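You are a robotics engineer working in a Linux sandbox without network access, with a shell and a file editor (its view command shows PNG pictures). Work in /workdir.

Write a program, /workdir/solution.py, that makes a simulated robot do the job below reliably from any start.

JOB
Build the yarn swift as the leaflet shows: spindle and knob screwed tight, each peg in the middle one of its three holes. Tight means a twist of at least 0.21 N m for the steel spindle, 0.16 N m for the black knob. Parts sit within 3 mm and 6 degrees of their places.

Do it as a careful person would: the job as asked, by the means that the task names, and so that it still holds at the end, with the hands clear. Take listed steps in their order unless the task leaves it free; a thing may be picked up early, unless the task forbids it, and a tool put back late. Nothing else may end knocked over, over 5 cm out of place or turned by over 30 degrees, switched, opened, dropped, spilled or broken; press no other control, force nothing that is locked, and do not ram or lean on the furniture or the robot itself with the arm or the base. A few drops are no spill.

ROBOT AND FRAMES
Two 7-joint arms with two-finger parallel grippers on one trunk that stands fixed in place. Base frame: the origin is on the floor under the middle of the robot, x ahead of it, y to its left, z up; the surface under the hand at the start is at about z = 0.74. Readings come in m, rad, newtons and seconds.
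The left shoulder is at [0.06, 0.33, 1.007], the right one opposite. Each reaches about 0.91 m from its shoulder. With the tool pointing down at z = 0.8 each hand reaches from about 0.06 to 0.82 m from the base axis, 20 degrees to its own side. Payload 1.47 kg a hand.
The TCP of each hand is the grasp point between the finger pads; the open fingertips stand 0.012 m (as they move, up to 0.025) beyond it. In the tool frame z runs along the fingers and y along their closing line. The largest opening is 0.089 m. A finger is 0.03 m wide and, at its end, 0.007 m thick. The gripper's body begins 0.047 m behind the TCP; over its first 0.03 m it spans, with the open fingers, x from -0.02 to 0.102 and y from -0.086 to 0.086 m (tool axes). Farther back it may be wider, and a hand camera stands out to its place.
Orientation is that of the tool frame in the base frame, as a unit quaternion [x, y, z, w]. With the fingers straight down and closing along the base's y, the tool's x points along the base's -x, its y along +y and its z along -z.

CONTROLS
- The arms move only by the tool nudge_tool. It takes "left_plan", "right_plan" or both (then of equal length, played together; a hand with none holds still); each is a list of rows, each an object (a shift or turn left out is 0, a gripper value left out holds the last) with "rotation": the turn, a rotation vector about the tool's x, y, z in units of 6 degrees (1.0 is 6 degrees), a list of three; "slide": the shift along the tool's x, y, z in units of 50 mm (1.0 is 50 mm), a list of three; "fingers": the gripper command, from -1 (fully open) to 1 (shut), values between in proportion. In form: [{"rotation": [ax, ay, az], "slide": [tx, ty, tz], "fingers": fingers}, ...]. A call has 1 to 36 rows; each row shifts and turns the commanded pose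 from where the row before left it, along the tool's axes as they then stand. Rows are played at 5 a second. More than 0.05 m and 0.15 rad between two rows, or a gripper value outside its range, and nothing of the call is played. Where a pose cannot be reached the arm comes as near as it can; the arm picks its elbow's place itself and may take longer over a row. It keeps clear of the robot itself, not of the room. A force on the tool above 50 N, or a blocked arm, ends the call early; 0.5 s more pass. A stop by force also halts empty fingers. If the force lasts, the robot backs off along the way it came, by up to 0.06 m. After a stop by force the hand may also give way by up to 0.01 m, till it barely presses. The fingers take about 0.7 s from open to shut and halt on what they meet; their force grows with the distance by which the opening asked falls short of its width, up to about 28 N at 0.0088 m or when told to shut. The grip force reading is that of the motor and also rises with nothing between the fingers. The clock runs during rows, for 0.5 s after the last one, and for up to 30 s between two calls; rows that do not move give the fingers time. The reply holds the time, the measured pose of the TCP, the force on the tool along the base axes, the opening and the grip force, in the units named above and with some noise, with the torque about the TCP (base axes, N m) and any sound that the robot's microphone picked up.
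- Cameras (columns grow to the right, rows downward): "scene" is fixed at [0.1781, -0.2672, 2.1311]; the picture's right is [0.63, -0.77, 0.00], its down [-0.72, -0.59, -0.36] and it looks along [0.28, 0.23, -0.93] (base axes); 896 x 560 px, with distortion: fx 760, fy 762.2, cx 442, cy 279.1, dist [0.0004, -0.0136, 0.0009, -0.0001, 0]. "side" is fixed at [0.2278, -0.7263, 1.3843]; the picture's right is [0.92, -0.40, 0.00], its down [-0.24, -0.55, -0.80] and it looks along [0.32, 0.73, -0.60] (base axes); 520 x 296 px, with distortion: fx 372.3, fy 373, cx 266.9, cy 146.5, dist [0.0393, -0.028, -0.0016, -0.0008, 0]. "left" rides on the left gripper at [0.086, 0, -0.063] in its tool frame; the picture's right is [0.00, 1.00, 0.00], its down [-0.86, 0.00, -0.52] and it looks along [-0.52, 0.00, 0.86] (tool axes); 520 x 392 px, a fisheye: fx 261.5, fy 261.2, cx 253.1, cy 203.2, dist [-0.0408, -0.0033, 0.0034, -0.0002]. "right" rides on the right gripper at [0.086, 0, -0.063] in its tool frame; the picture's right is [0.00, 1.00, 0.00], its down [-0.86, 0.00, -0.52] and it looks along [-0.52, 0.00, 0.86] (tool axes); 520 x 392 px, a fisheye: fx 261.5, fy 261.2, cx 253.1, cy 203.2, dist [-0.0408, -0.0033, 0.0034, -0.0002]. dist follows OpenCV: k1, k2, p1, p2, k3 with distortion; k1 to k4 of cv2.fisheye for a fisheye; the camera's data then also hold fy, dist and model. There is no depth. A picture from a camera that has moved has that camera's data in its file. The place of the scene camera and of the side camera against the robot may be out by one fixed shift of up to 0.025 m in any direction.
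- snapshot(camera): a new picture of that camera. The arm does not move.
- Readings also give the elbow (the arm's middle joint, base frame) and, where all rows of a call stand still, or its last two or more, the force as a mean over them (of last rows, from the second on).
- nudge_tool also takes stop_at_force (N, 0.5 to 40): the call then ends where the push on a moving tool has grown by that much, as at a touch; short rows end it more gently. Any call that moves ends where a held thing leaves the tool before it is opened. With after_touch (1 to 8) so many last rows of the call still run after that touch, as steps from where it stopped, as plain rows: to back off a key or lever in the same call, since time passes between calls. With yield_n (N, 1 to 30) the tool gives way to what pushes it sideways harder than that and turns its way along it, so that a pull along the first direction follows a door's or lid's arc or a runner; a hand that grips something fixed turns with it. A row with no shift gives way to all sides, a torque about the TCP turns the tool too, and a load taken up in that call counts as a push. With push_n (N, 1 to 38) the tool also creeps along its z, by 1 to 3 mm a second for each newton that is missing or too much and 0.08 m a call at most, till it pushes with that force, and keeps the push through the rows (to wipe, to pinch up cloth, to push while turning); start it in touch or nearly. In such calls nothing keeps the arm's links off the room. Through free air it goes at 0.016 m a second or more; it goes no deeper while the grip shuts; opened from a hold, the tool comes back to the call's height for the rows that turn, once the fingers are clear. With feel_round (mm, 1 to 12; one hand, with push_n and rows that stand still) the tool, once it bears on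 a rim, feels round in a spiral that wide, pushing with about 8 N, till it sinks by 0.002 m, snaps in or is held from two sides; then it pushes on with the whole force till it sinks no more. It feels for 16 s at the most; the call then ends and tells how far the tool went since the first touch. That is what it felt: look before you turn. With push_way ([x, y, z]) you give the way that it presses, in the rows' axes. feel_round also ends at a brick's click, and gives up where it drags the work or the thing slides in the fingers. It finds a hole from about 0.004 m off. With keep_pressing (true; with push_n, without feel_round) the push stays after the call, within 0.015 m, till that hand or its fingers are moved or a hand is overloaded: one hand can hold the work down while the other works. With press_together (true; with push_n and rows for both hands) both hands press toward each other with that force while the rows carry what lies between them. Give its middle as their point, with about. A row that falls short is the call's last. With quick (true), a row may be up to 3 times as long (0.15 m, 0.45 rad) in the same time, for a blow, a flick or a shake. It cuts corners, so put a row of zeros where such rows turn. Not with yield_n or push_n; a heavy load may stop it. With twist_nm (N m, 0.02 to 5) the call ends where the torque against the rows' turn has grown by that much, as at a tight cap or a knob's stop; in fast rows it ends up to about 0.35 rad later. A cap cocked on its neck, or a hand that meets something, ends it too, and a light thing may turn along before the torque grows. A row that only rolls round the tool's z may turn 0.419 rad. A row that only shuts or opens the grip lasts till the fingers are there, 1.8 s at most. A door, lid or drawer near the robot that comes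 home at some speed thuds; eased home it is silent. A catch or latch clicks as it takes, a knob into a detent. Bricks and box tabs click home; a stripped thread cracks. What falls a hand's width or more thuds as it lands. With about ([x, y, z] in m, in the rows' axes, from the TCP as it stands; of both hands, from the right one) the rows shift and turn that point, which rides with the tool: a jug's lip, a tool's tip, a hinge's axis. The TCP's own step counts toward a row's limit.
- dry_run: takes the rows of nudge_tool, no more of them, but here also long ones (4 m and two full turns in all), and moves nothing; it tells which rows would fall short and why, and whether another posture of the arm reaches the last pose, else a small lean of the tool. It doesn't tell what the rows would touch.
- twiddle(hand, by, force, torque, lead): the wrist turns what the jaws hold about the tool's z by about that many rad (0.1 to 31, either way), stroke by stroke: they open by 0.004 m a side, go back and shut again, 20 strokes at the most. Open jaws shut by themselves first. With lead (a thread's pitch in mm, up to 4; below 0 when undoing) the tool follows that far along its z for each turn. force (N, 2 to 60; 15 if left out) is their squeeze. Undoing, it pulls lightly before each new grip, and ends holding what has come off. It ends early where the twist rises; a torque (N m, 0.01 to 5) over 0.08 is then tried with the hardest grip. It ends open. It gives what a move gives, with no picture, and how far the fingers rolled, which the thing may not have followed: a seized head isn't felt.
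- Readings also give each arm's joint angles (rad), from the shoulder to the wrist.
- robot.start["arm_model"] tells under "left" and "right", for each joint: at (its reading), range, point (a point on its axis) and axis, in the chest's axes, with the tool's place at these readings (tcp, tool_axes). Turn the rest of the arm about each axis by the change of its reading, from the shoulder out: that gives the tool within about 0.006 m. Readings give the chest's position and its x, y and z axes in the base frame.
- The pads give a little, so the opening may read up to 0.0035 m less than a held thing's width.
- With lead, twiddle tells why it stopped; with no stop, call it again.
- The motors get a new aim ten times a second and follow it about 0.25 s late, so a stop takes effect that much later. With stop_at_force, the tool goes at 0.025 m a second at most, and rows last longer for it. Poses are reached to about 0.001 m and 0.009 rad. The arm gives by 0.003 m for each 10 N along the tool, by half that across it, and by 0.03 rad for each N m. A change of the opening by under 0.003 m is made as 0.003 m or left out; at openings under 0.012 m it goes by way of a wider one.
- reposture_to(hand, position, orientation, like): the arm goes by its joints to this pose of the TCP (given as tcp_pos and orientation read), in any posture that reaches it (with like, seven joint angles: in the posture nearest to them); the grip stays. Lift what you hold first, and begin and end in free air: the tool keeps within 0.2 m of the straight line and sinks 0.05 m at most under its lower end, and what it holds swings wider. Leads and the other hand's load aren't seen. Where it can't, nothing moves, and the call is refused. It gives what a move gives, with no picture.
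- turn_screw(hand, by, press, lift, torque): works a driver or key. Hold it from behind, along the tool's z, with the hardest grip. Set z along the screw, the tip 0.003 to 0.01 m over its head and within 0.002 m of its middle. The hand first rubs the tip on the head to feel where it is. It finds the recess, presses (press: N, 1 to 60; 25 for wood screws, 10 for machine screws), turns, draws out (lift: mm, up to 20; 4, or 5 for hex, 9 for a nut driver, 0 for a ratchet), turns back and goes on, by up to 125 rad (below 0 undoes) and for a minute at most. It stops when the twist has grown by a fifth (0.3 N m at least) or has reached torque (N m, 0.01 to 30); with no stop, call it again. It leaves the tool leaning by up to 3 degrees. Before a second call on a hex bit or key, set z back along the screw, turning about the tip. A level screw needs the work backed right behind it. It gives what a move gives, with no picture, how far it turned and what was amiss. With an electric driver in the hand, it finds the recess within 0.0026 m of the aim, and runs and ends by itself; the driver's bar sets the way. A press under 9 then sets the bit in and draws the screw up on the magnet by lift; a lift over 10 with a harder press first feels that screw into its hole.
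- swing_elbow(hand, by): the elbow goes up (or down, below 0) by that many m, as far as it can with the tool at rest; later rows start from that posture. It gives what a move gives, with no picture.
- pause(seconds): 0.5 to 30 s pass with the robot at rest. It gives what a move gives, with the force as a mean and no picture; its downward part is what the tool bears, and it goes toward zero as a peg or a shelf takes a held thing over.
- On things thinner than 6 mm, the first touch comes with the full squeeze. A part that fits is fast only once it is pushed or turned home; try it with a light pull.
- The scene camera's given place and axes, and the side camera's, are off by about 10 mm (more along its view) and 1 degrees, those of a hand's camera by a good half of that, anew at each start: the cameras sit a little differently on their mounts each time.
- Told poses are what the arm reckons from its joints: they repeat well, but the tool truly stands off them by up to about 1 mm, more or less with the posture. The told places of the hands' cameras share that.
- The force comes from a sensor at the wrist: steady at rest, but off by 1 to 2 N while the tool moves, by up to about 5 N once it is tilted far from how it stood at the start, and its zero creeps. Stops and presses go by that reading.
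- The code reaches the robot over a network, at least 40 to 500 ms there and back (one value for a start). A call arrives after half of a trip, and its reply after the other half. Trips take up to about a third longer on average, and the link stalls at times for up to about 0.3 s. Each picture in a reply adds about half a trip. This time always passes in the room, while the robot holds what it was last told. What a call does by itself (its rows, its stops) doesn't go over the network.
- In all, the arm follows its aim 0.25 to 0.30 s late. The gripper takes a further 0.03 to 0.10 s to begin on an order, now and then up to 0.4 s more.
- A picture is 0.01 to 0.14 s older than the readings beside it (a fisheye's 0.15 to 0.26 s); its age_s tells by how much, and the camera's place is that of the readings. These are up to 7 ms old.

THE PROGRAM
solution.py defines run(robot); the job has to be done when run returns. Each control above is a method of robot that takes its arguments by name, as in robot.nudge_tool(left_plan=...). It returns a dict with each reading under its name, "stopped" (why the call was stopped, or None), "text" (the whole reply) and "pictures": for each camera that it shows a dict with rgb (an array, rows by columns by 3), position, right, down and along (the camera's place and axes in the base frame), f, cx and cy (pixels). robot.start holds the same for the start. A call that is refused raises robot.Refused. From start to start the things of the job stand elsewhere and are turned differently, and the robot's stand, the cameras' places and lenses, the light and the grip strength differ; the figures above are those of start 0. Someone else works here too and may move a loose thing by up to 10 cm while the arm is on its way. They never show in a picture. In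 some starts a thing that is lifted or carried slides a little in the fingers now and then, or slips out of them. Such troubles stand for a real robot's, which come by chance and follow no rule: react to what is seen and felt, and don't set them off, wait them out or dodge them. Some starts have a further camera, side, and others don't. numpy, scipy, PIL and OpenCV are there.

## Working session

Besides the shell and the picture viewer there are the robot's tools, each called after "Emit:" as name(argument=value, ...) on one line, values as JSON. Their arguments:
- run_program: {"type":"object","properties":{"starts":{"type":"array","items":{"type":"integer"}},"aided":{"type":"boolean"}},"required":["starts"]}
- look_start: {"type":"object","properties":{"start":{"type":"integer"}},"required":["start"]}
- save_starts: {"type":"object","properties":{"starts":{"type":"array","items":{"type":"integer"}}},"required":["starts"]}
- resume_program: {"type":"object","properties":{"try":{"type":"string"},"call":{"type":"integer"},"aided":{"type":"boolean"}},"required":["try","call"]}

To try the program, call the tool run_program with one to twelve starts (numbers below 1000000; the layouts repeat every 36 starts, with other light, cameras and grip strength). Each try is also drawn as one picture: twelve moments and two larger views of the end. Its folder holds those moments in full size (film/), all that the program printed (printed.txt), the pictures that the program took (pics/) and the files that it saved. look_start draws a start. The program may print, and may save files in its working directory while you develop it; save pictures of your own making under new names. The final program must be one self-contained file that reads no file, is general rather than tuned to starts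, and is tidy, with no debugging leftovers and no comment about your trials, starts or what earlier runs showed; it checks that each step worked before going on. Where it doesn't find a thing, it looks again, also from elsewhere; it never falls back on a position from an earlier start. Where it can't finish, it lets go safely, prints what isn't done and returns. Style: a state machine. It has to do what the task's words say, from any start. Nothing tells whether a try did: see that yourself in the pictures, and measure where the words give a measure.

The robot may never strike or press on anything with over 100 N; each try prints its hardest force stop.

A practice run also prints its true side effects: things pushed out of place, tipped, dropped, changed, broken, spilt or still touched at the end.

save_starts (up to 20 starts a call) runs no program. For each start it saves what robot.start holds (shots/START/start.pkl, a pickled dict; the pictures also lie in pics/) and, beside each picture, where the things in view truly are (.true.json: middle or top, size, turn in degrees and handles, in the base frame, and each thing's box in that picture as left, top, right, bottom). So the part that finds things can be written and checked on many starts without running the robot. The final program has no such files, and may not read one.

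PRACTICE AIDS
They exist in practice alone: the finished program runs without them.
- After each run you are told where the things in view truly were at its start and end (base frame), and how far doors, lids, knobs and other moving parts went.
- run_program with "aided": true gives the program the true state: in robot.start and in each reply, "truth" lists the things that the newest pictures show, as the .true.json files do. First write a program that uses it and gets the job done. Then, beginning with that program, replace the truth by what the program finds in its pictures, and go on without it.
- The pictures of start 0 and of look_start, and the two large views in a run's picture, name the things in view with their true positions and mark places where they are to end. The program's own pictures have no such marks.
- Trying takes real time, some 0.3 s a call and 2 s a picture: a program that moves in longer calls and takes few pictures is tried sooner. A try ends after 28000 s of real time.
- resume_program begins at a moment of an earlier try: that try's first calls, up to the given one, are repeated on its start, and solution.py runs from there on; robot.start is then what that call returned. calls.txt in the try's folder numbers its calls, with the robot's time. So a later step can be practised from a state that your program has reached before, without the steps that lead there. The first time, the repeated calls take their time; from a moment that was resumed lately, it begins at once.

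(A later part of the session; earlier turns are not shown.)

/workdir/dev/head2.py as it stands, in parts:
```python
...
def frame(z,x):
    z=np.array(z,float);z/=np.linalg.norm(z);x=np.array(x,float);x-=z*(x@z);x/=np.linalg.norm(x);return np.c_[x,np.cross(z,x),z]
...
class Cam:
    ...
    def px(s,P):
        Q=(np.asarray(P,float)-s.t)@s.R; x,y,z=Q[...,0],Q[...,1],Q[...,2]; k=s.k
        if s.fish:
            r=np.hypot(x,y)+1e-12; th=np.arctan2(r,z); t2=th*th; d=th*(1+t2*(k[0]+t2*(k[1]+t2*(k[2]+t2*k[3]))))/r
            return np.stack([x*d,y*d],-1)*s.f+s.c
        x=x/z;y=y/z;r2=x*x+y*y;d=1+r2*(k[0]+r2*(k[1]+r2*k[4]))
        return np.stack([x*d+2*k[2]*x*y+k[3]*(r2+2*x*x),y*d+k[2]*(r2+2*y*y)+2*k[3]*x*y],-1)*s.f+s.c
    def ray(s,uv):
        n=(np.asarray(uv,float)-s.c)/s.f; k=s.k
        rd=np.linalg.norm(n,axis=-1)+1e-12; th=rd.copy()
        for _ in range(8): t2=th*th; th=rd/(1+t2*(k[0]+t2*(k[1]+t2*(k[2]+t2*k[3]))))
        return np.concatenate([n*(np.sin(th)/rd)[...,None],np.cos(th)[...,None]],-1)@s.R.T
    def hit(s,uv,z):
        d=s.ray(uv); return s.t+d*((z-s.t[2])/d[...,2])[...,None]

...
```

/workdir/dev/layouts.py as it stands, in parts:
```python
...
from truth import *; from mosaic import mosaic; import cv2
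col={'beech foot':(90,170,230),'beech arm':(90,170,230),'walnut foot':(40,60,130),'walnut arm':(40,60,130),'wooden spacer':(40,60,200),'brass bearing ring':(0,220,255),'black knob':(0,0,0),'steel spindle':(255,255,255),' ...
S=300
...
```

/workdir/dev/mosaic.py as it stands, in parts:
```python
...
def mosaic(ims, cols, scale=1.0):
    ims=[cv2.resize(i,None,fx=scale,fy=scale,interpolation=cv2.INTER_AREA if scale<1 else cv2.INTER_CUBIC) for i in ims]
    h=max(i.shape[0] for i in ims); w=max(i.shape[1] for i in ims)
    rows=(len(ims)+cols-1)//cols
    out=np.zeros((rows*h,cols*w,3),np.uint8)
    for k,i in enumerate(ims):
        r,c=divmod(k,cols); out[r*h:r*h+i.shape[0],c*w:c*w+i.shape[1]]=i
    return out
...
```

View /workdir/tmp/m1.png

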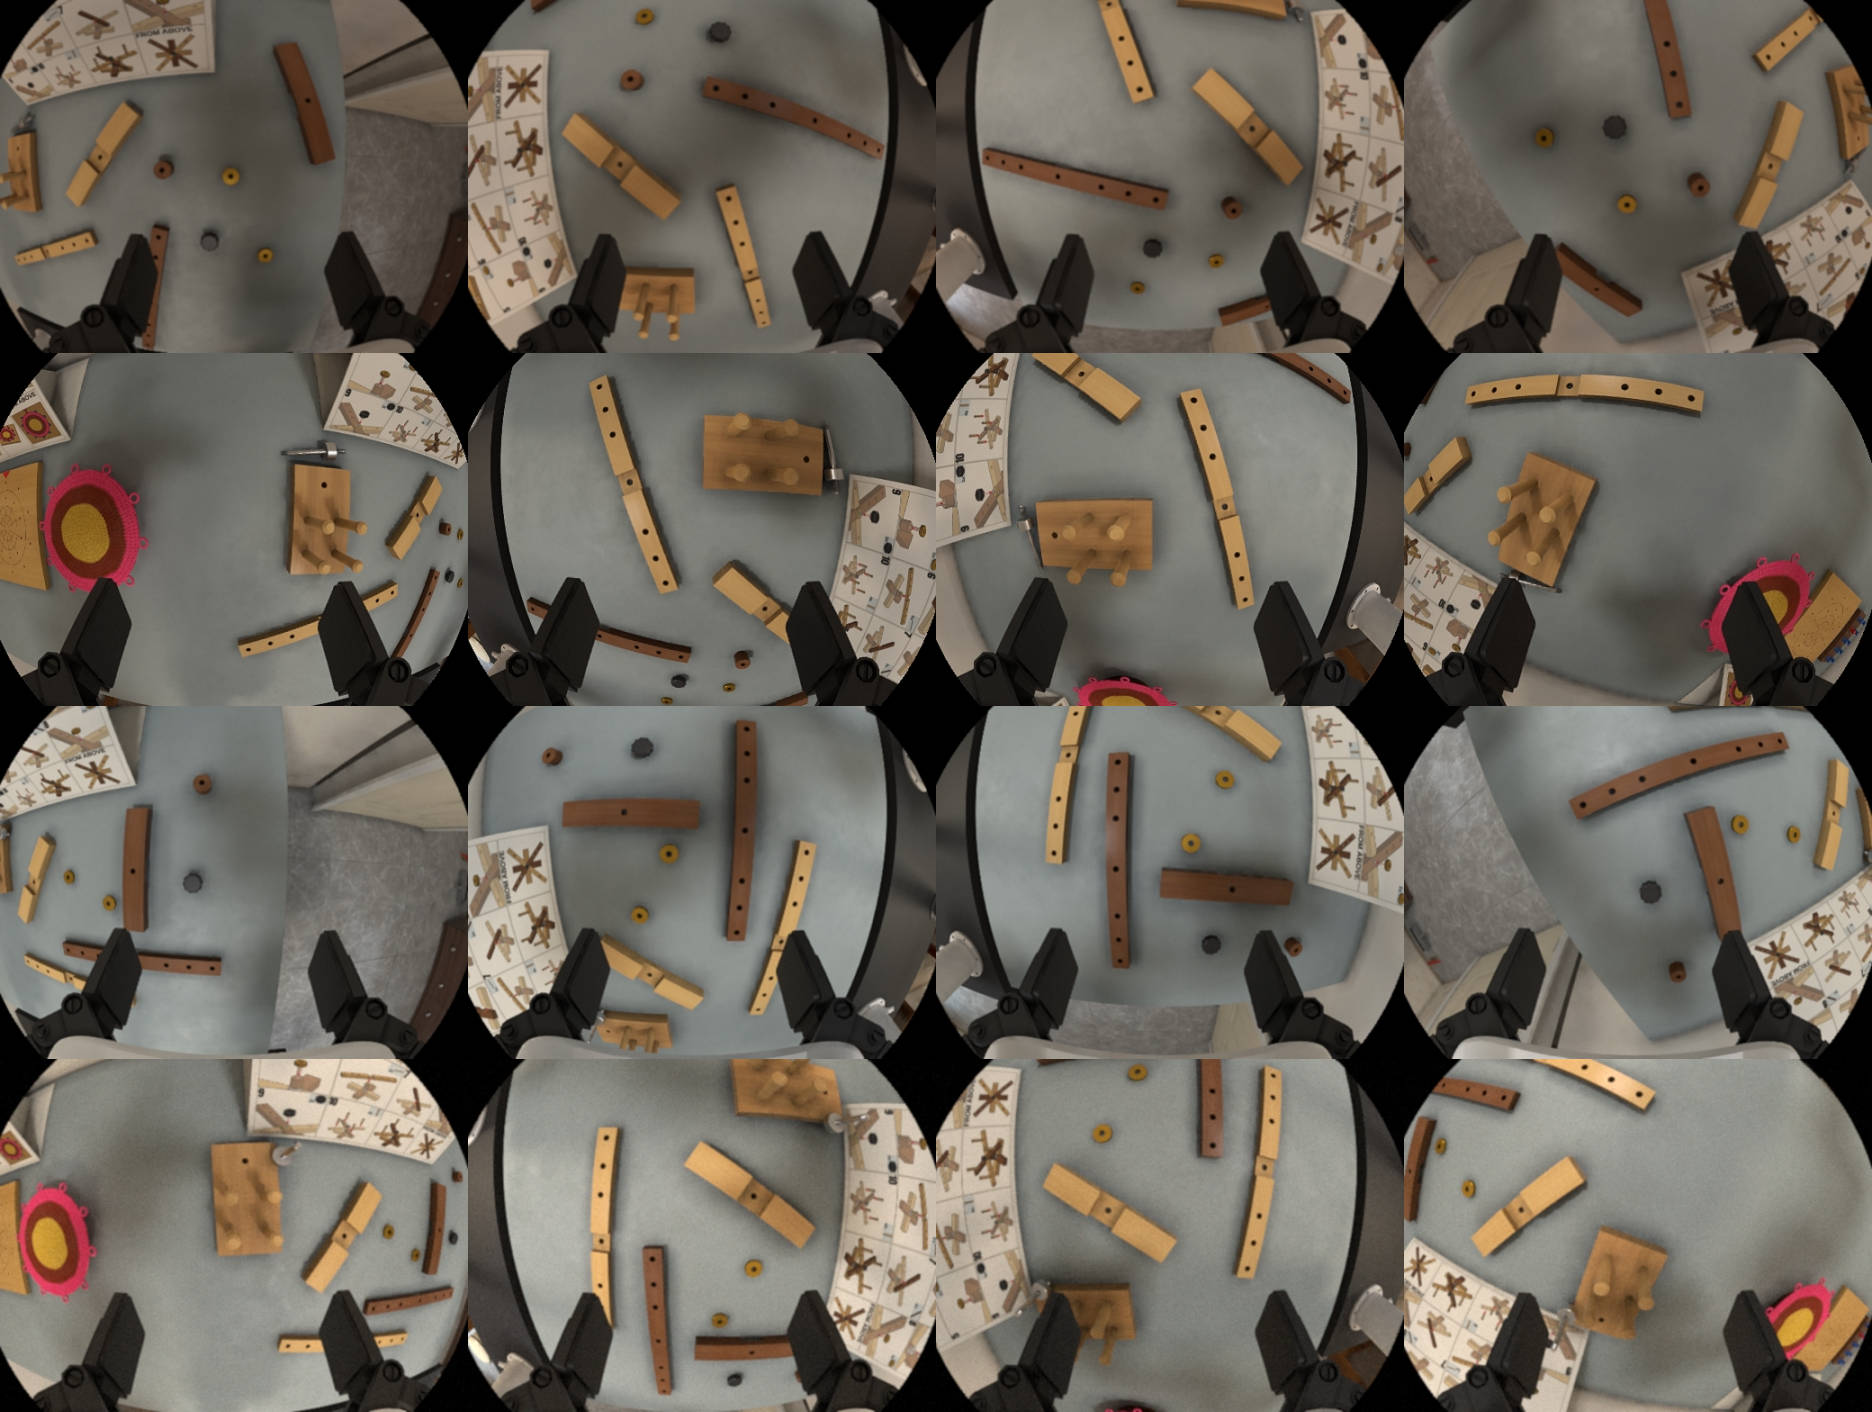

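View /workdir/tmp/m2.png

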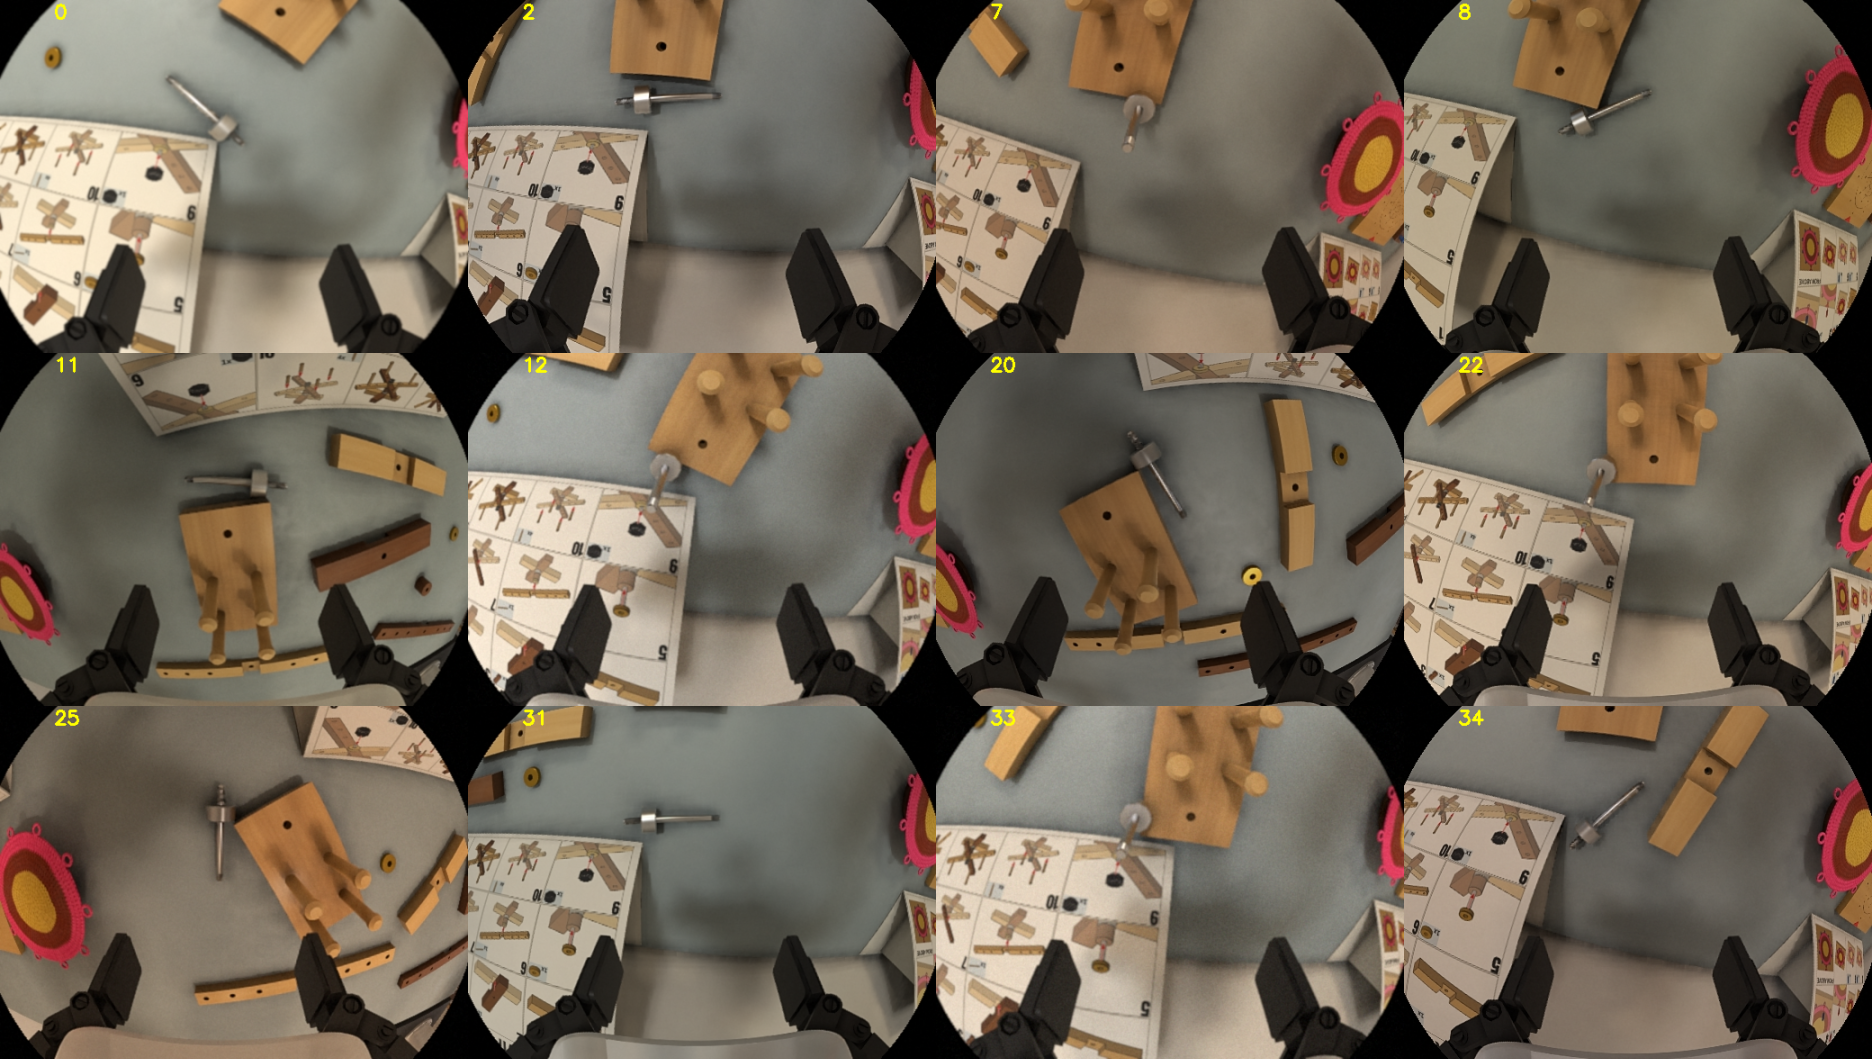

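```bash
cd /workdir && mkdir -p src && head -c 1200 runs/013_start3/calls.txt; echo; tail -5 runs/013_start3/calls.txt | cut -c1-300; cat runs/013_start3/pics/*left.json | head -c 600; echo; cat > src/a_geometry.py <<'E'
"""Builds the yarn swift: feet, spindle, spacer, rings, arms, knob and pegs, in the leaflet's order.

The hand cameras are calibrated on the parts themselves and every part is located by fitting its
outline. Grasps and paths are checked against a model of the table top. A state machine runs the
steps; each step looks before it grips, checks its result, and is taken up again after a mishap.
"""
import itertools
from dataclasses import dataclass

import cv2
import numpy as np
from scipy.spatial.transform import Rotation

MM = 0.001
DEG = np.pi / 180
TABLE = 0.740
UP = np.array([0.0, 0.0, 1.0])
HANDS = ("left", "right")
SIDE = {"left": 1.0, "right": -1.0}
OTHER = {"left": "right", "right": "left"}
WIDEST = 0.0888
PITCH = 1.25 * MM


# ---------------------------------------------------------------------------------------------
# Poses (4 x 4 matrices)
# ---------------------------------------------------------------------------------------------

def pose(rotation=None, place=(0, 0, 0)):
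    result = np.eye(4)
    if rotation is not None:
        result[:3, :3] = rotation
    result[:3, 3] = place
    return result


def shift(x=0.0, y=0.0, z=0.0):
    return pose(place=(x, y, z))


def turn(x=0.0, y=0.0, z=0.0):
    """The pose that turns by the rotation vector (x, y, z)."""
    return pose(cv2.Rodrigues(np.array([x, y, z], float))[0])


def inverse(a):
    return pose(a[:3, :3].T, -a[:3, :3].T @ a[:3, 3])


def apply(a, points):
    return np.asarray(points, float) @ a[:3, :3].T + a[:3, 3]


def moved(a, step):
    """The pose shifted along the base axes."""
    return pose(a[:3, :3], a[:3, 3] + step)


def turned_about(a, centre, angle):
    """The pose turned about the upright line through centre."""
    return shift(*centre) @ turn(z=angle) @ shift(*-np.asarray(centre)) @ a


def rotation_between(a, b):
    """The rotation vector from pose a to pose b, in the axes of a."""
    return Rotation.from_matrix(a[:3, :3].T @ b[:3, :3]).as_rotvec()


def norm(v):
    return np.linalg.norm(v, axis=-1)


def unit(v):
    return v / (norm(v)[..., None] + 1e-12)


def level(angle):
    return np.array([np.cos(angle), np.sin(angle), 0.0])


def bearing(v):
    return np.arctan2(v[1], v[0])


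def wrap(angle, period=2 * np.pi):
    return (angle + period / 2) % period - period / 2


def lean(a):
    """The angle between the pose's z axis and the vertical."""
    return np.arccos(np.clip(a[2, 2], -1, 1))


def pointing_down(heading, tilt=0.0):
    """A tool pose whose camera looks along heading, its fingers tilted that way by tilt."""
    return turn(z=heading) @ turn(y=np.pi - tilt)


# ---------------------------------------------------------------------------------------------
# Shapes
# ---------------------------------------------------------------------------------------------

class Shape:
    """A union of boxes (x0, x1, y0, y1, z0, z1) and drums about z (radius, z0, z1), given in mm.

    Holes (x, y, z, radius, facing) are rims on faces that look up (1) or down (-1) along z.
    """

    def __init__(self, material, boxes=(), drums=(), holes=(), spacing=4.0):
        self.material = material
        self.boxes = np.array(boxes, float).reshape(-1, 3, 2) * MM
        self.drums = np.array(drums, float).reshape(-1, 3) * MM
        self.holes = np.array(holes, float).reshape(-1, 5) * [MM, MM, MM, MM, 1]
        self.spacing = spacing * MM
        self.hulls = [np.array(list(itertools.product(*box))) for box in self.boxes]
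        self.hulls += [np.vstack([self.circle(r, z, 16)[0] for z in ends]) for r, *ends in self.drums]
        self.corners = np.vstack(self.hulls)
        self.middle = (self.corners.min(0) + self.corners.max(0)) / 2
        self.radius = norm(self.corners - self.middle).max()

    @staticmethod
    def circle(radius, z, count):
        """Points on a circle about the z axis, and their tangents."""
        a = (np.arange(count) + 0.5) * 2 * np.pi / count
        return (np.c_[radius * np.cos(a), radius * np.sin(a), np.full(count, z)],
                np.c_[-np.sin(a), np.cos(a), np.zeros(count)])

    def steps(self, low, high, margin=0.0):
        return np.linspace(low + margin, high - margin, int((high - low) / self.spacing) + 2)

    @cached_property
    def skin(self):
        """Points all over the surface."""
        points = [np.array(np.meshgrid(*[self.steps(*span) for span in box])).reshape(3, -1).T
                  for box in self.boxes]
        points += [self.circle(radius, z, 20)[0] for r, *ends in self.drums
                   for z in self.steps(*ends) for radius in (r, r / 2)]
        points = np.vstack(points)
        return points[self.distance(points) > -0.2 * MM]

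    @cached_property
    def edges(self):
        """Points on the sharp edges, their tangents, and which way a hole's rim faces (else 0)."""
        found = []
        for box, axis in itertools.product(self.boxes, range(3)):
            spans = [self.steps(*span, 1.5 * MM) if k == axis else span for k, span in enumerate(box)]
            points = np.array(np.meshgrid(*spans)).reshape(3, -1).T
            found.append((points, np.tile(np.eye(3)[axis], (len(points), 1)), 0))
        for radius, *ends in self.drums:
            found += [(*self.circle(radius, z, int(8 + radius / (0.6 * MM))), 0) for z in ends]
        for x, y, z, radius, facing in self.holes:
            points, tangents = self.circle(radius, z, 16)
            found.append((points + [x, y, 0], tangents, facing))
        return (np.vstack([f[0] for f in found]), np.vstack([f[1] for f in found]),
                np.concatenate([np.full(len(f[0]), f[2]) for f in found]))

    def flanks(self, eye):
        """Points on the lines where the drums turn away from an eye."""
        points = [np.zeros((0, 3))]
        for radius, *ends in self.drums:
            if norm(eye[:2]) > 1.05 * radius:
                for side in (-1, 1):
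                    rim = radius * level(bearing(eye) + side * np.arccos(radius / norm(eye[:2])))
                    points.append(rim + np.outer(self.steps(*ends, 1.0 * MM), UP))
        return np.vstack(points)

    def distance(self, points):
        """The signed distance of each point from the shape."""
        best = np.full(len(points), np.inf)
        excess = [np.abs(points - box.mean(1)) - np.diff(box).T / 2 for box in self.boxes]
        excess += [np.c_[norm(points[:, :2]) - r, np.abs(points[:, 2] - (a + b) / 2) - (b - a) / 2]
                   for r, a, b in self.drums]
        for e in excess:
            best = np.minimum(best, norm(np.maximum(e, 0)) + np.minimum(e.max(1), 0))
        return best

    def cast(self, eye, rays):
        """How far along each ray the shape is hit; infinity for a miss."""
        rays = np.where(np.abs(rays) < 1e-9, 1e-9, rays)
        spans = []
        for box in self.boxes:
            a, b = (box[:, 0] - eye) / rays, (box[:, 1] - eye) / rays
            spans.append((np.minimum(a, b).max(1), np.maximum(a, b).min(1)))
        for radius, low, high in self.drums:
            flat = (rays[:, :2] ** 2).sum(1)
            centre = -(rays[:, :2] @ eye[:2]) / flat
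            square = centre ** 2 - (eye[:2] @ eye[:2] - radius ** 2) / flat
            half = np.where(square > 0, np.sqrt(np.abs(square)), -1.0)
            a, b = (low - eye[2]) / rays[:, 2], (high - eye[2]) / rays[:, 2]
            spans.append((np.maximum(centre - half, np.minimum(a, b)),
                          np.minimum(centre + half, np.maximum(a, b))))
        return np.min([np.where((near < far) & (near > 0), near, np.inf) for near, far in spans], 0)


def bar(material, length, width, height, notch_up, hole_places, hole_radius):
    """A bar with a half-lap notch in its middle."""
    x, y, gap = length / 2, width / 2, width / 2 + 0.5
    bridge = (0, height / 2) if notch_up else (height / 2, height)
    holes = [(0, 0, bridge[1], hole_radius, 1), (0, 0, bridge[0], hole_radius, -1)]
    for place, side in itertools.product(hole_places, (-1, 1)):
        holes += [(side * place, 0, height, hole_radius, 1), (side * place, 0, 0, hole_radius, -1)]
    return Shape(material, holes=holes, spacing=5.0, boxes=[
        (-x, -gap, -y, y, 0, height), (gap, x, -y, y, 0, height), (-gap, gap, -y, y, *bridge)])


def sleeve(material, radius, height):
    return Shape(material, drums=[(radius, 0, height)], holes=[(0, 0, height, 4.2, 1), (0, 0, 0, 4.2, -1)])


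# Each part's origin is the middle of its underside as it sits in the finished swift.
SHAPES = {
    "beech foot": bar("beech", 200, 38, 26, True, (), 4.35),
    "walnut foot": bar("walnut", 200, 38, 26, False, (), 4.35),
    "beech arm": bar("beech", 330, 28, 18, True, (70, 110, 150), 4.2),
    "walnut arm": bar("walnut", 330, 28, 18, False, (70, 110, 150), 4.2),
    "spacer": sleeve("walnut", 14, 26),
    "ring": sleeve("brass", 13.5, 8),
    "spindle": Shape("steel", drums=[(3.8, 0, 21), (15, 21, 37), (4, 37, 108)], spacing=3.0),
    "knob": Shape("black", drums=[(10, 0, 6), (14.6, 6, 20)]),
    "peg": Shape("beech", drums=[(3.9, 0, 15), (7, 15, 84), (8.5, 84, 93)]),
    "block": Shape("beech", boxes=[(-82.5, 82.5, -47.5, 47.5, 0, 26)], holes=[(55, 0, 26, 4.55, 1)], spacing=5.0),
    "leaflet": Shape("paper", boxes=[(0, 3, -210, 210, 0, 282)], spacing=12.0),
}
LEAFLET_LEAN = 20 * DEG
PEG_SOCKETS = [np.array([x, y, 11]) * MM for x in (-50, 0) for y in (-25, 25)]
PEG_RADIUS = 110 * MM


def fingertip(opening):
    """How far the fingertips stand beyond the TCP; the fingers swing on links."""
    return np.sqrt(0.055 ** 2 - (0.035465 - (WIDEST - opening) / 2) ** 2) - 0.030039


@lru_cache(maxsize=None)
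def gripper_shape(opening_mm):
    half, tip = opening_mm / 2, fingertip(opening_mm * MM) / MM
    boxes = [(-20, 30, -48, 48, -77, -47), (-38, 40, -48, 48, -150, -77), (-58, -33, -22, 22, -122, -78),
             (73, 110, -24, 24, -100, -62), (30, 85, -20, 20, -125, -85)]
    for side in (-1, 1):
        for x, inner, outer, low, high in ((15, 0, 7, tip - 9, tip), (15, 0, 13, tip - 45, tip - 9),
                                           (17, 0, 27, tip - 62, tip - 42), (18, 5, 42, -85, tip - 56)):
            boxes.append((-x, x, *sorted((side * (half + inner), side * (half + outer))), low, high))
    return Shape("black", boxes=boxes, drums=[(48, -270, -150)], spacing=10.0)


def gripper(opening):
    """The gripper with its camera and the wrist, in the tool frame."""
    return gripper_shape(int(round(min(max(opening, 0.0), WIDEST) / MM)))


@dataclass(eq=False)
class Body:
    """A shape at a pose. A part's kind is its key in SHAPES."""
    kind: str
    shape: Shape
    pose: np.ndarray

    @property
    def place(self):
        return self.pose[:3, 3]

    @property
    def middle(self):
        return apply(self.pose, self.shape.middle)

    def at(self, new_pose):
        return Body(self.kind, self.shape, new_pose)

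    def skin(self):
        return apply(self.pose, self.shape.skin)

    def distance(self, points):
        return self.shape.distance(apply(inverse(self.pose), points))

    def cast(self, eye, rays):
        return self.shape.cast(apply(inverse(self.pose), eye), rays @ self.pose[:3, :3])


def part(kind, part_pose):
    return Body(kind, SHAPES[kind], part_pose)


def resting(kind, attitude):
    """The pose of a part that lies in that attitude, its middle over the origin, on z = 0."""
    shape = SHAPES[kind]
    middle = apply(attitude, shape.middle)
    return shift(-middle[0], -middle[1], -apply(attitude, shape.corners)[:, 2].min()) @ attitude


# The ways in which each part can lie; the first is the usual one.
BAR_ATTITUDES = [np.eye(4), turn(x=np.pi), turn(x=np.pi / 2)]
ATTITUDES = {kind: BAR_ATTITUDES for kind in SHAPES if kind.endswith(("foot", "arm"))}
ATTITUDES.update({
    "spacer": [np.eye(4), turn(y=np.pi / 2)],
    "ring": [np.eye(4), turn(y=np.pi / 2)],
    "knob": [np.eye(4), turn(y=np.pi), turn(y=np.pi / 2)],
    "spindle": [turn(y=98.5 * DEG), np.eye(4)],
    "peg": [turn(y=88.8 * DEG)],
    "block": [np.eye(4)],
})
E
sed -i 's/^from dataclasses import dataclass/from dataclasses import dataclass\nfrom functools import cached_property, lru_cache/' src/a_geometry.py
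cat > dev/ov1.py <<'E'
import sys,pickle; sys.path.insert(0,'/workdir/dev'); sys.path.insert(0,'/workdir/src')
from a_geometry import *; from cam import Cam; from mosaic import mosaic
corr=pickle.load(open('/workdir/tmp/corr004.pkl','rb')); C={'right':corr[:6],'left':corr[6:]}
def tool(r,h): return pose(Rotation.from_quat(r[h+'_orientation']).as_matrix(),r[h+'_tcp_pos'])
def draw(im,cam,shape,T,s,col=(0,255,0)):
    for b in shape.boxes:
        for ax in range(3):
            sp=[np.linspace(*b[k],12) if k==ax else b[k] for k in range(3)]
            P=np.moveaxis(np.array(np.meshgrid(*sp,indexing='ij')),0,-1); P=np.moveaxis(P,ax,2).reshape(4,12,3)
            for l in P:
                W=apply(T,l)
                if ((W-cam.t)@cam.R[:,2]).min()<0.01: continue
                cv2.polylines(im,[((cam.px(W)+.5)*s*16).astype(np.int32)],False,col,1,cv2.LINE_AA,4)
    for r,a,b in shape.drums:
        for z in (a,b):
            W=apply(T,Shape.circle(r,z,40)[0])
            if ((W-cam.t)@cam.R[:,2]).min()>0.01: cv2.polylines(im,[((cam.px(W)+.5)*s*16).astype(np.int32)],True,col,1,cv2.LINE_AA,4)
if __name__=='__main__':
    L=pickle.load(open('/workdir/runs/004_start3/log.pkl','rb')); ims=[]
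    for i in (0,4,44,45,46,47):
        e=L[i]; cam=Cam(e[2],C[e[1]]); im=cv2.resize(np.uint8(255*(e[2]['rgb'][...,::-1]/255.)**0.7),None,fx=1.6,fy=1.6,interpolation=cv2.INTER_CUBIC)
        h='right'; draw(im,cam,gripper(e[3][h+'_gripper_width']),tool(e[3],h),1.6); ims.append(im)
    cv2.imwrite('/workdir/tmp/m.png',mosaic(ims,2))
E
python dev/ov1.py
```

```text
1 3.7 s reposture_to
2 7.2 s reposture_to
3 8.9 s nudge_tool
4 10.0 s pause
5 10.0 s snapshot
6 11.2 s nudge_tool
7 12.3 s pause
8 12.3 s snapshot
9 14.1 s nudge_tool
10 15.5 s nudge_tool
11 16.6 s pause
12 16.6 s snapshot
13 18.6 s nudge_tool
14 19.7 s pause
15 19.8 s snapshot
16 20.6 s nudge_tool
17 21.7 s pause
18 21.7 s snapshot
19 25.8 s nudge_tool
20 26.9 s pause
21 26.9 s snapshot
22 28.1 s nudge_tool
23 29.3 s nudge_tool
24 30.4 s pause
25 30.4 s snapshot
26 30.5 s snapshot
27 32.7 s nudge_tool
28 35.2 s reposture_to
29 36.4 s nudge_tool
30 37.5 s pause
31 37.5 s snapshot
32 41.5 s nudge_tool
33 42.5 s nudge_tool
34 43.6 s pause
35 43.6 s snapshot
36 45.4 s nudge_tool
37 48.2 s nudge_tool
38 49.3 s pause
39 49.3 s snapshot
40 52.8 s nudge_tool
41 53.8 s pause
42 53.9 s snapshot
43 55.7 s reposture_to
44 56.6 s nudge_tool
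45 57.7 s pause
46 57.8 s snapshot
47 58.9 s pause
48 58.9 s snapshot
49 61.6 s nudge_tool
50 62.7 s pause
51 62.7 s snapshot
52 63.8 s pause
53 63.9 s snapshot
54 65.1 s nudge_tool
55 66.3 s nudge_tool
56 67.3 s nudge_tool
57 68.3 s pause
58 68.4 s snapshot
59 69.5 s pause
60 69.5 s snapshot
61 71.8 s nudge_tool
62 74.0 s nudge_tool
63 75.0 s pause
64 76.0
388 604.7 s snapshot
389 606.4 s nudge_tool
390 607.4 s pause
391 607.5 s snapshot
392 607.5 s snapshot
{"position": [0.5947, 0.1563, 0.9957], "right": [0.6436, -0.7654, 0.0002], "down": [-0.6549, -0.5507, 0.5175], "along": [-0.3959, -0.3332, -0.8557], "f": 261.5, "cx": 253.1, "cy": 203.2, "fy": 261.2, "dist": [-0.0408, -0.0033, 0.0034, -0.0002], "model": "fisheye", "age_s": 0.183}{"position": [0.5946, 0.1548, 0.9676], "right": [0.6433, -0.7656, 0.0001], "down": [-0.6551, -0.5505, 0.5176], "along": [-0.3962, -0.333, -0.8557], "f": 261.5, "cx": 253.1, "cy": 203.2, "fy": 261.2, "dist": [-0.0408, -0.0033, 0.0034, -0.0002], "model": "fisheye", "age_s": 0.186}{"position": [0.5945, 0.1549, 0.9651], "r
```

View /workdir/tmp/m.png

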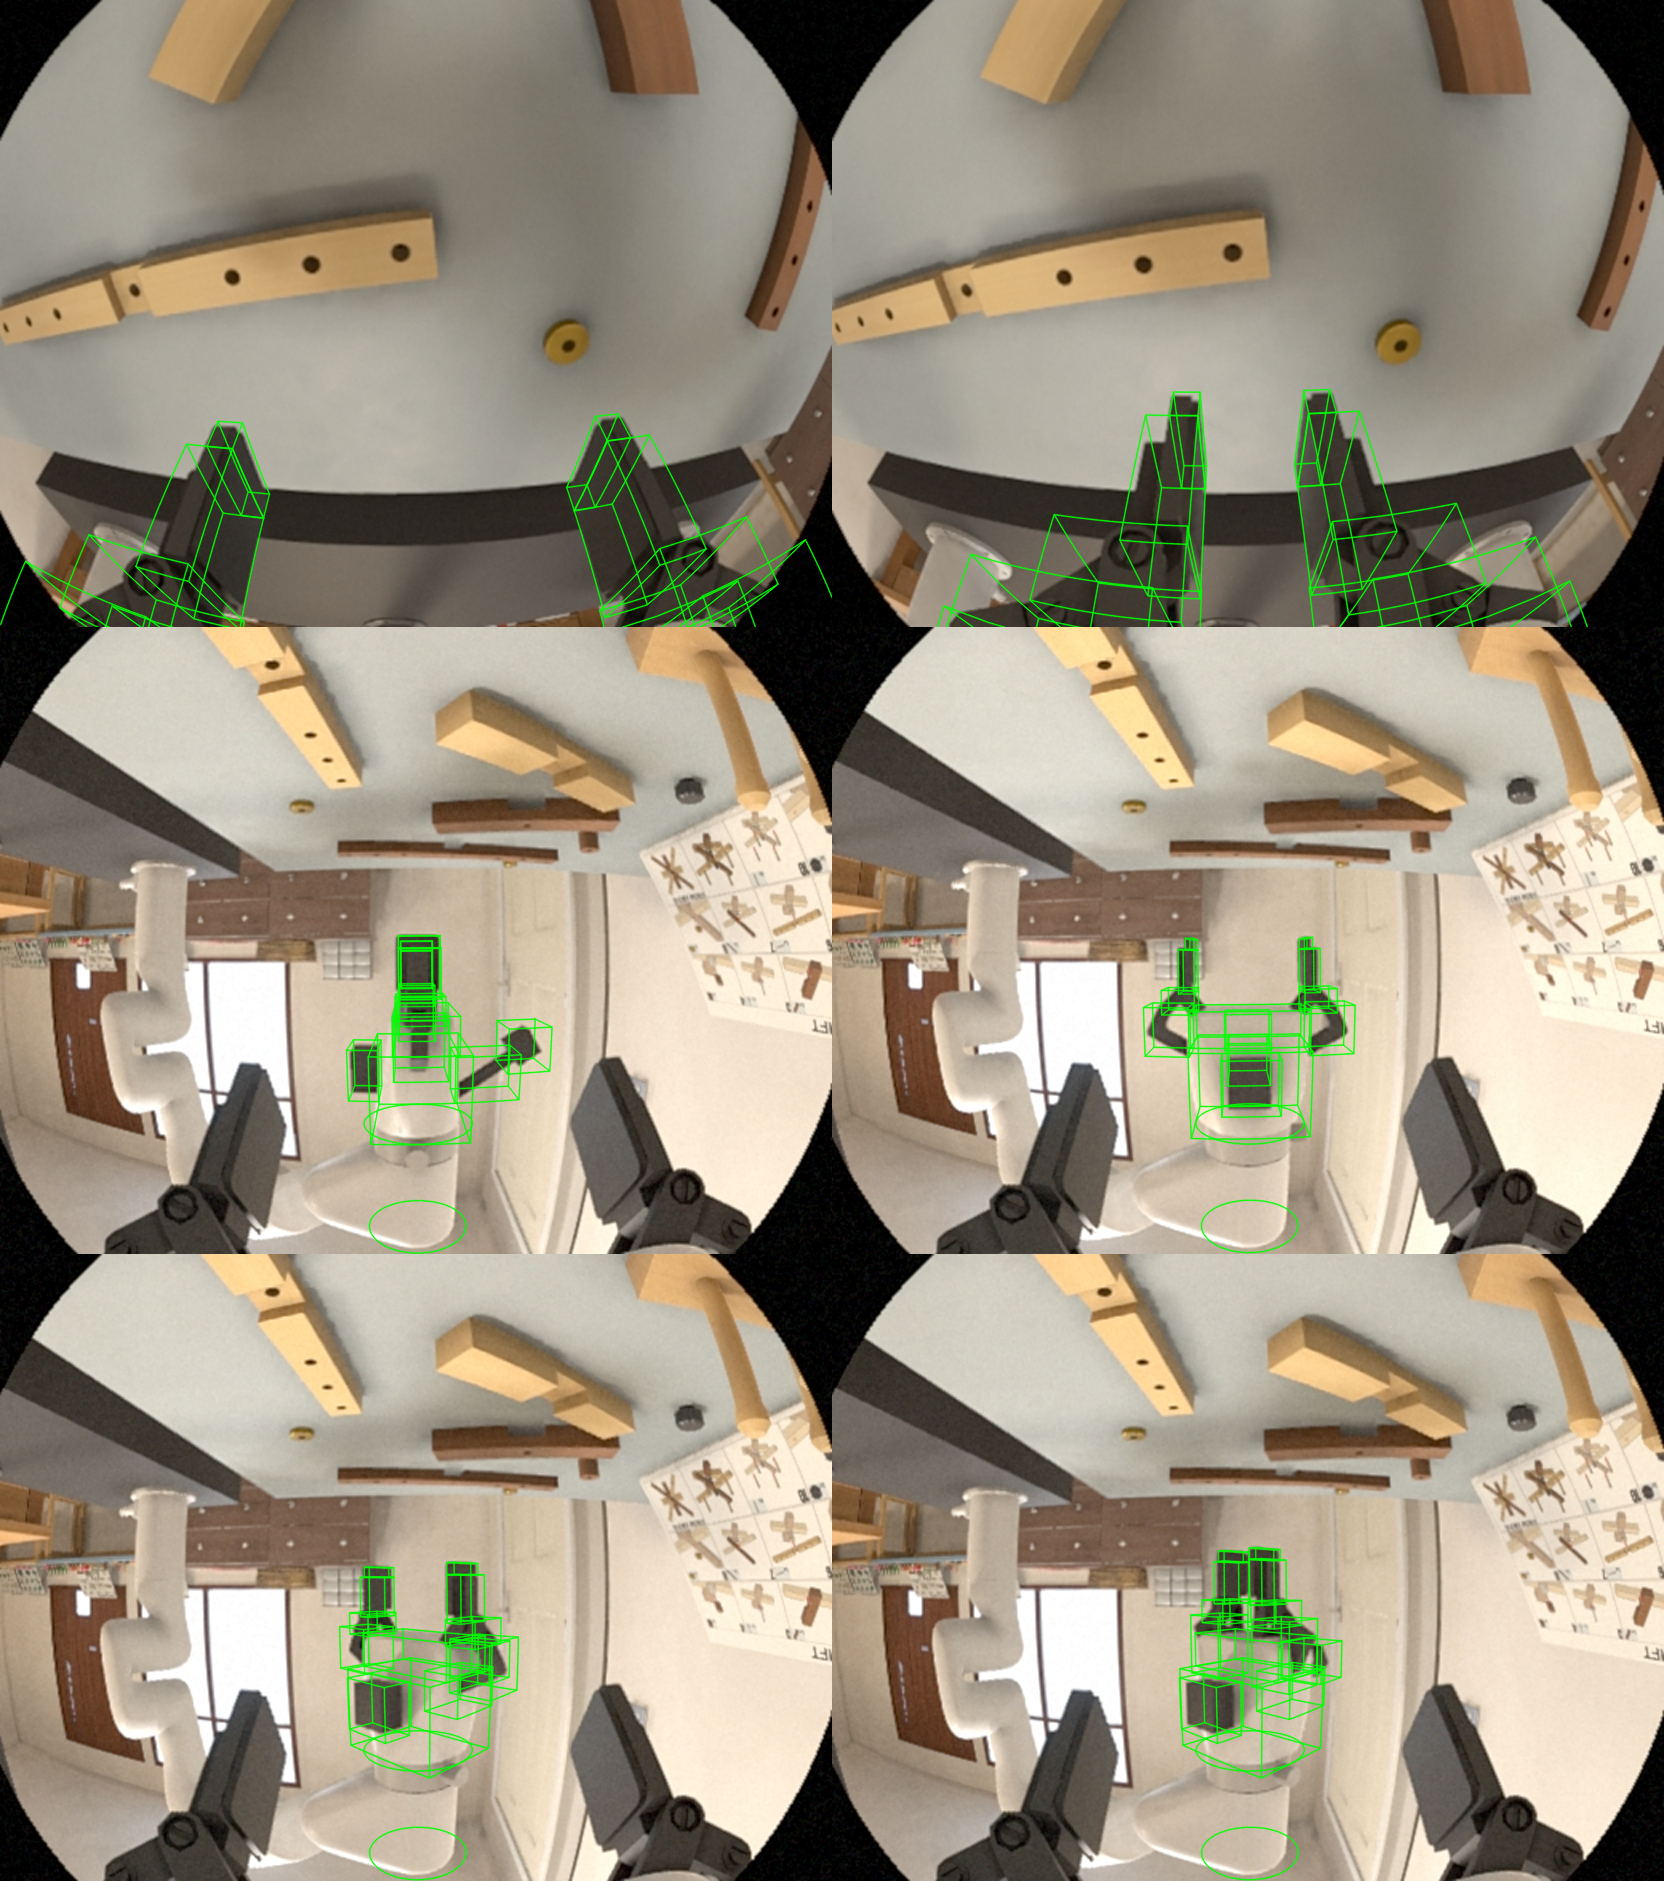

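```bash
cd /workdir && cat > dev/colstat.py <<'E'
import sys,pickle,glob; sys.path.insert(0,'/workdir/dev'); sys.path.insert(0,'/workdir/src')
from a_geometry import *; from cam import Cam; from mosaic import mosaic
ims=[]
for d in sorted(glob.glob('/workdir/runs/014_*')):
    L=pickle.load(open(d+'/log.pkl','rb'))
    for h in HANDS:
        H=np.zeros((300,400),np.float32)
        for e in L:
            if e[1]!=h: continue
            c=Cam(e[2]); rgb=cv2.GaussianBlur(c.rgb.astype(np.float32),(0,0),1.0)+4
            uv=np.stack(np.meshgrid(np.arange(520),np.arange(392)),-1); P=c.hit(uv,0.74); dn=c.ray(uv)[...,2]<-0.4
            m=dn&(P[...,0]>0.3)&(P[...,0]<0.77)&(abs(P[...,1])<0.36)&(uv[...,1]<250)&(np.hypot(uv[...,0]-253,uv[...,1]-203)<255)
            lg=np.log(rgb); a=lg[...,0]-lg[...,2]; b=lg[...,0]-lg[...,1]
            if m.sum()<100: continue
            a0,b0=np.median(a[m]),np.median(b[m]); flat=cv2.morphologyEx(a,cv2.MORPH_GRADIENT,np.ones((3,3)))<0.12
            m&=flat
            np.add.at(H,(np.clip(((0.9-(b[m]-b0))*270).astype(int),0,299),np.clip(((a[m]-a0+0.3)*160).astype(int),0,399)),1)
        im=cv2.applyColorMap(np.uint8(np.clip(np.log1p(H)*45,0,255)),cv2.COLORMAP_INFERNO)
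        for v in (0,.5,1,1.5,2): cv2.line(im,(int((v+.3)*160),0),(int((v+.3)*160),300),(90,90,90),1)
        for v in (0,.2,.4,.6,.8): cv2.line(im,(0,int((.9-v)*270)),(400,int((.9-v)*270)),(90,90,90),1)
        cv2.putText(im,d[-7:]+h[0]+' %.2f %.2f'%(a0,b0),(4,16),0,0.6,(0,255,255),1); ims.append(im)
cv2.imwrite('/workdir/tmp/m.png',mosaic(ims,6,0.75))
E
python dev/colstat.py
```

```text
(no output)
```

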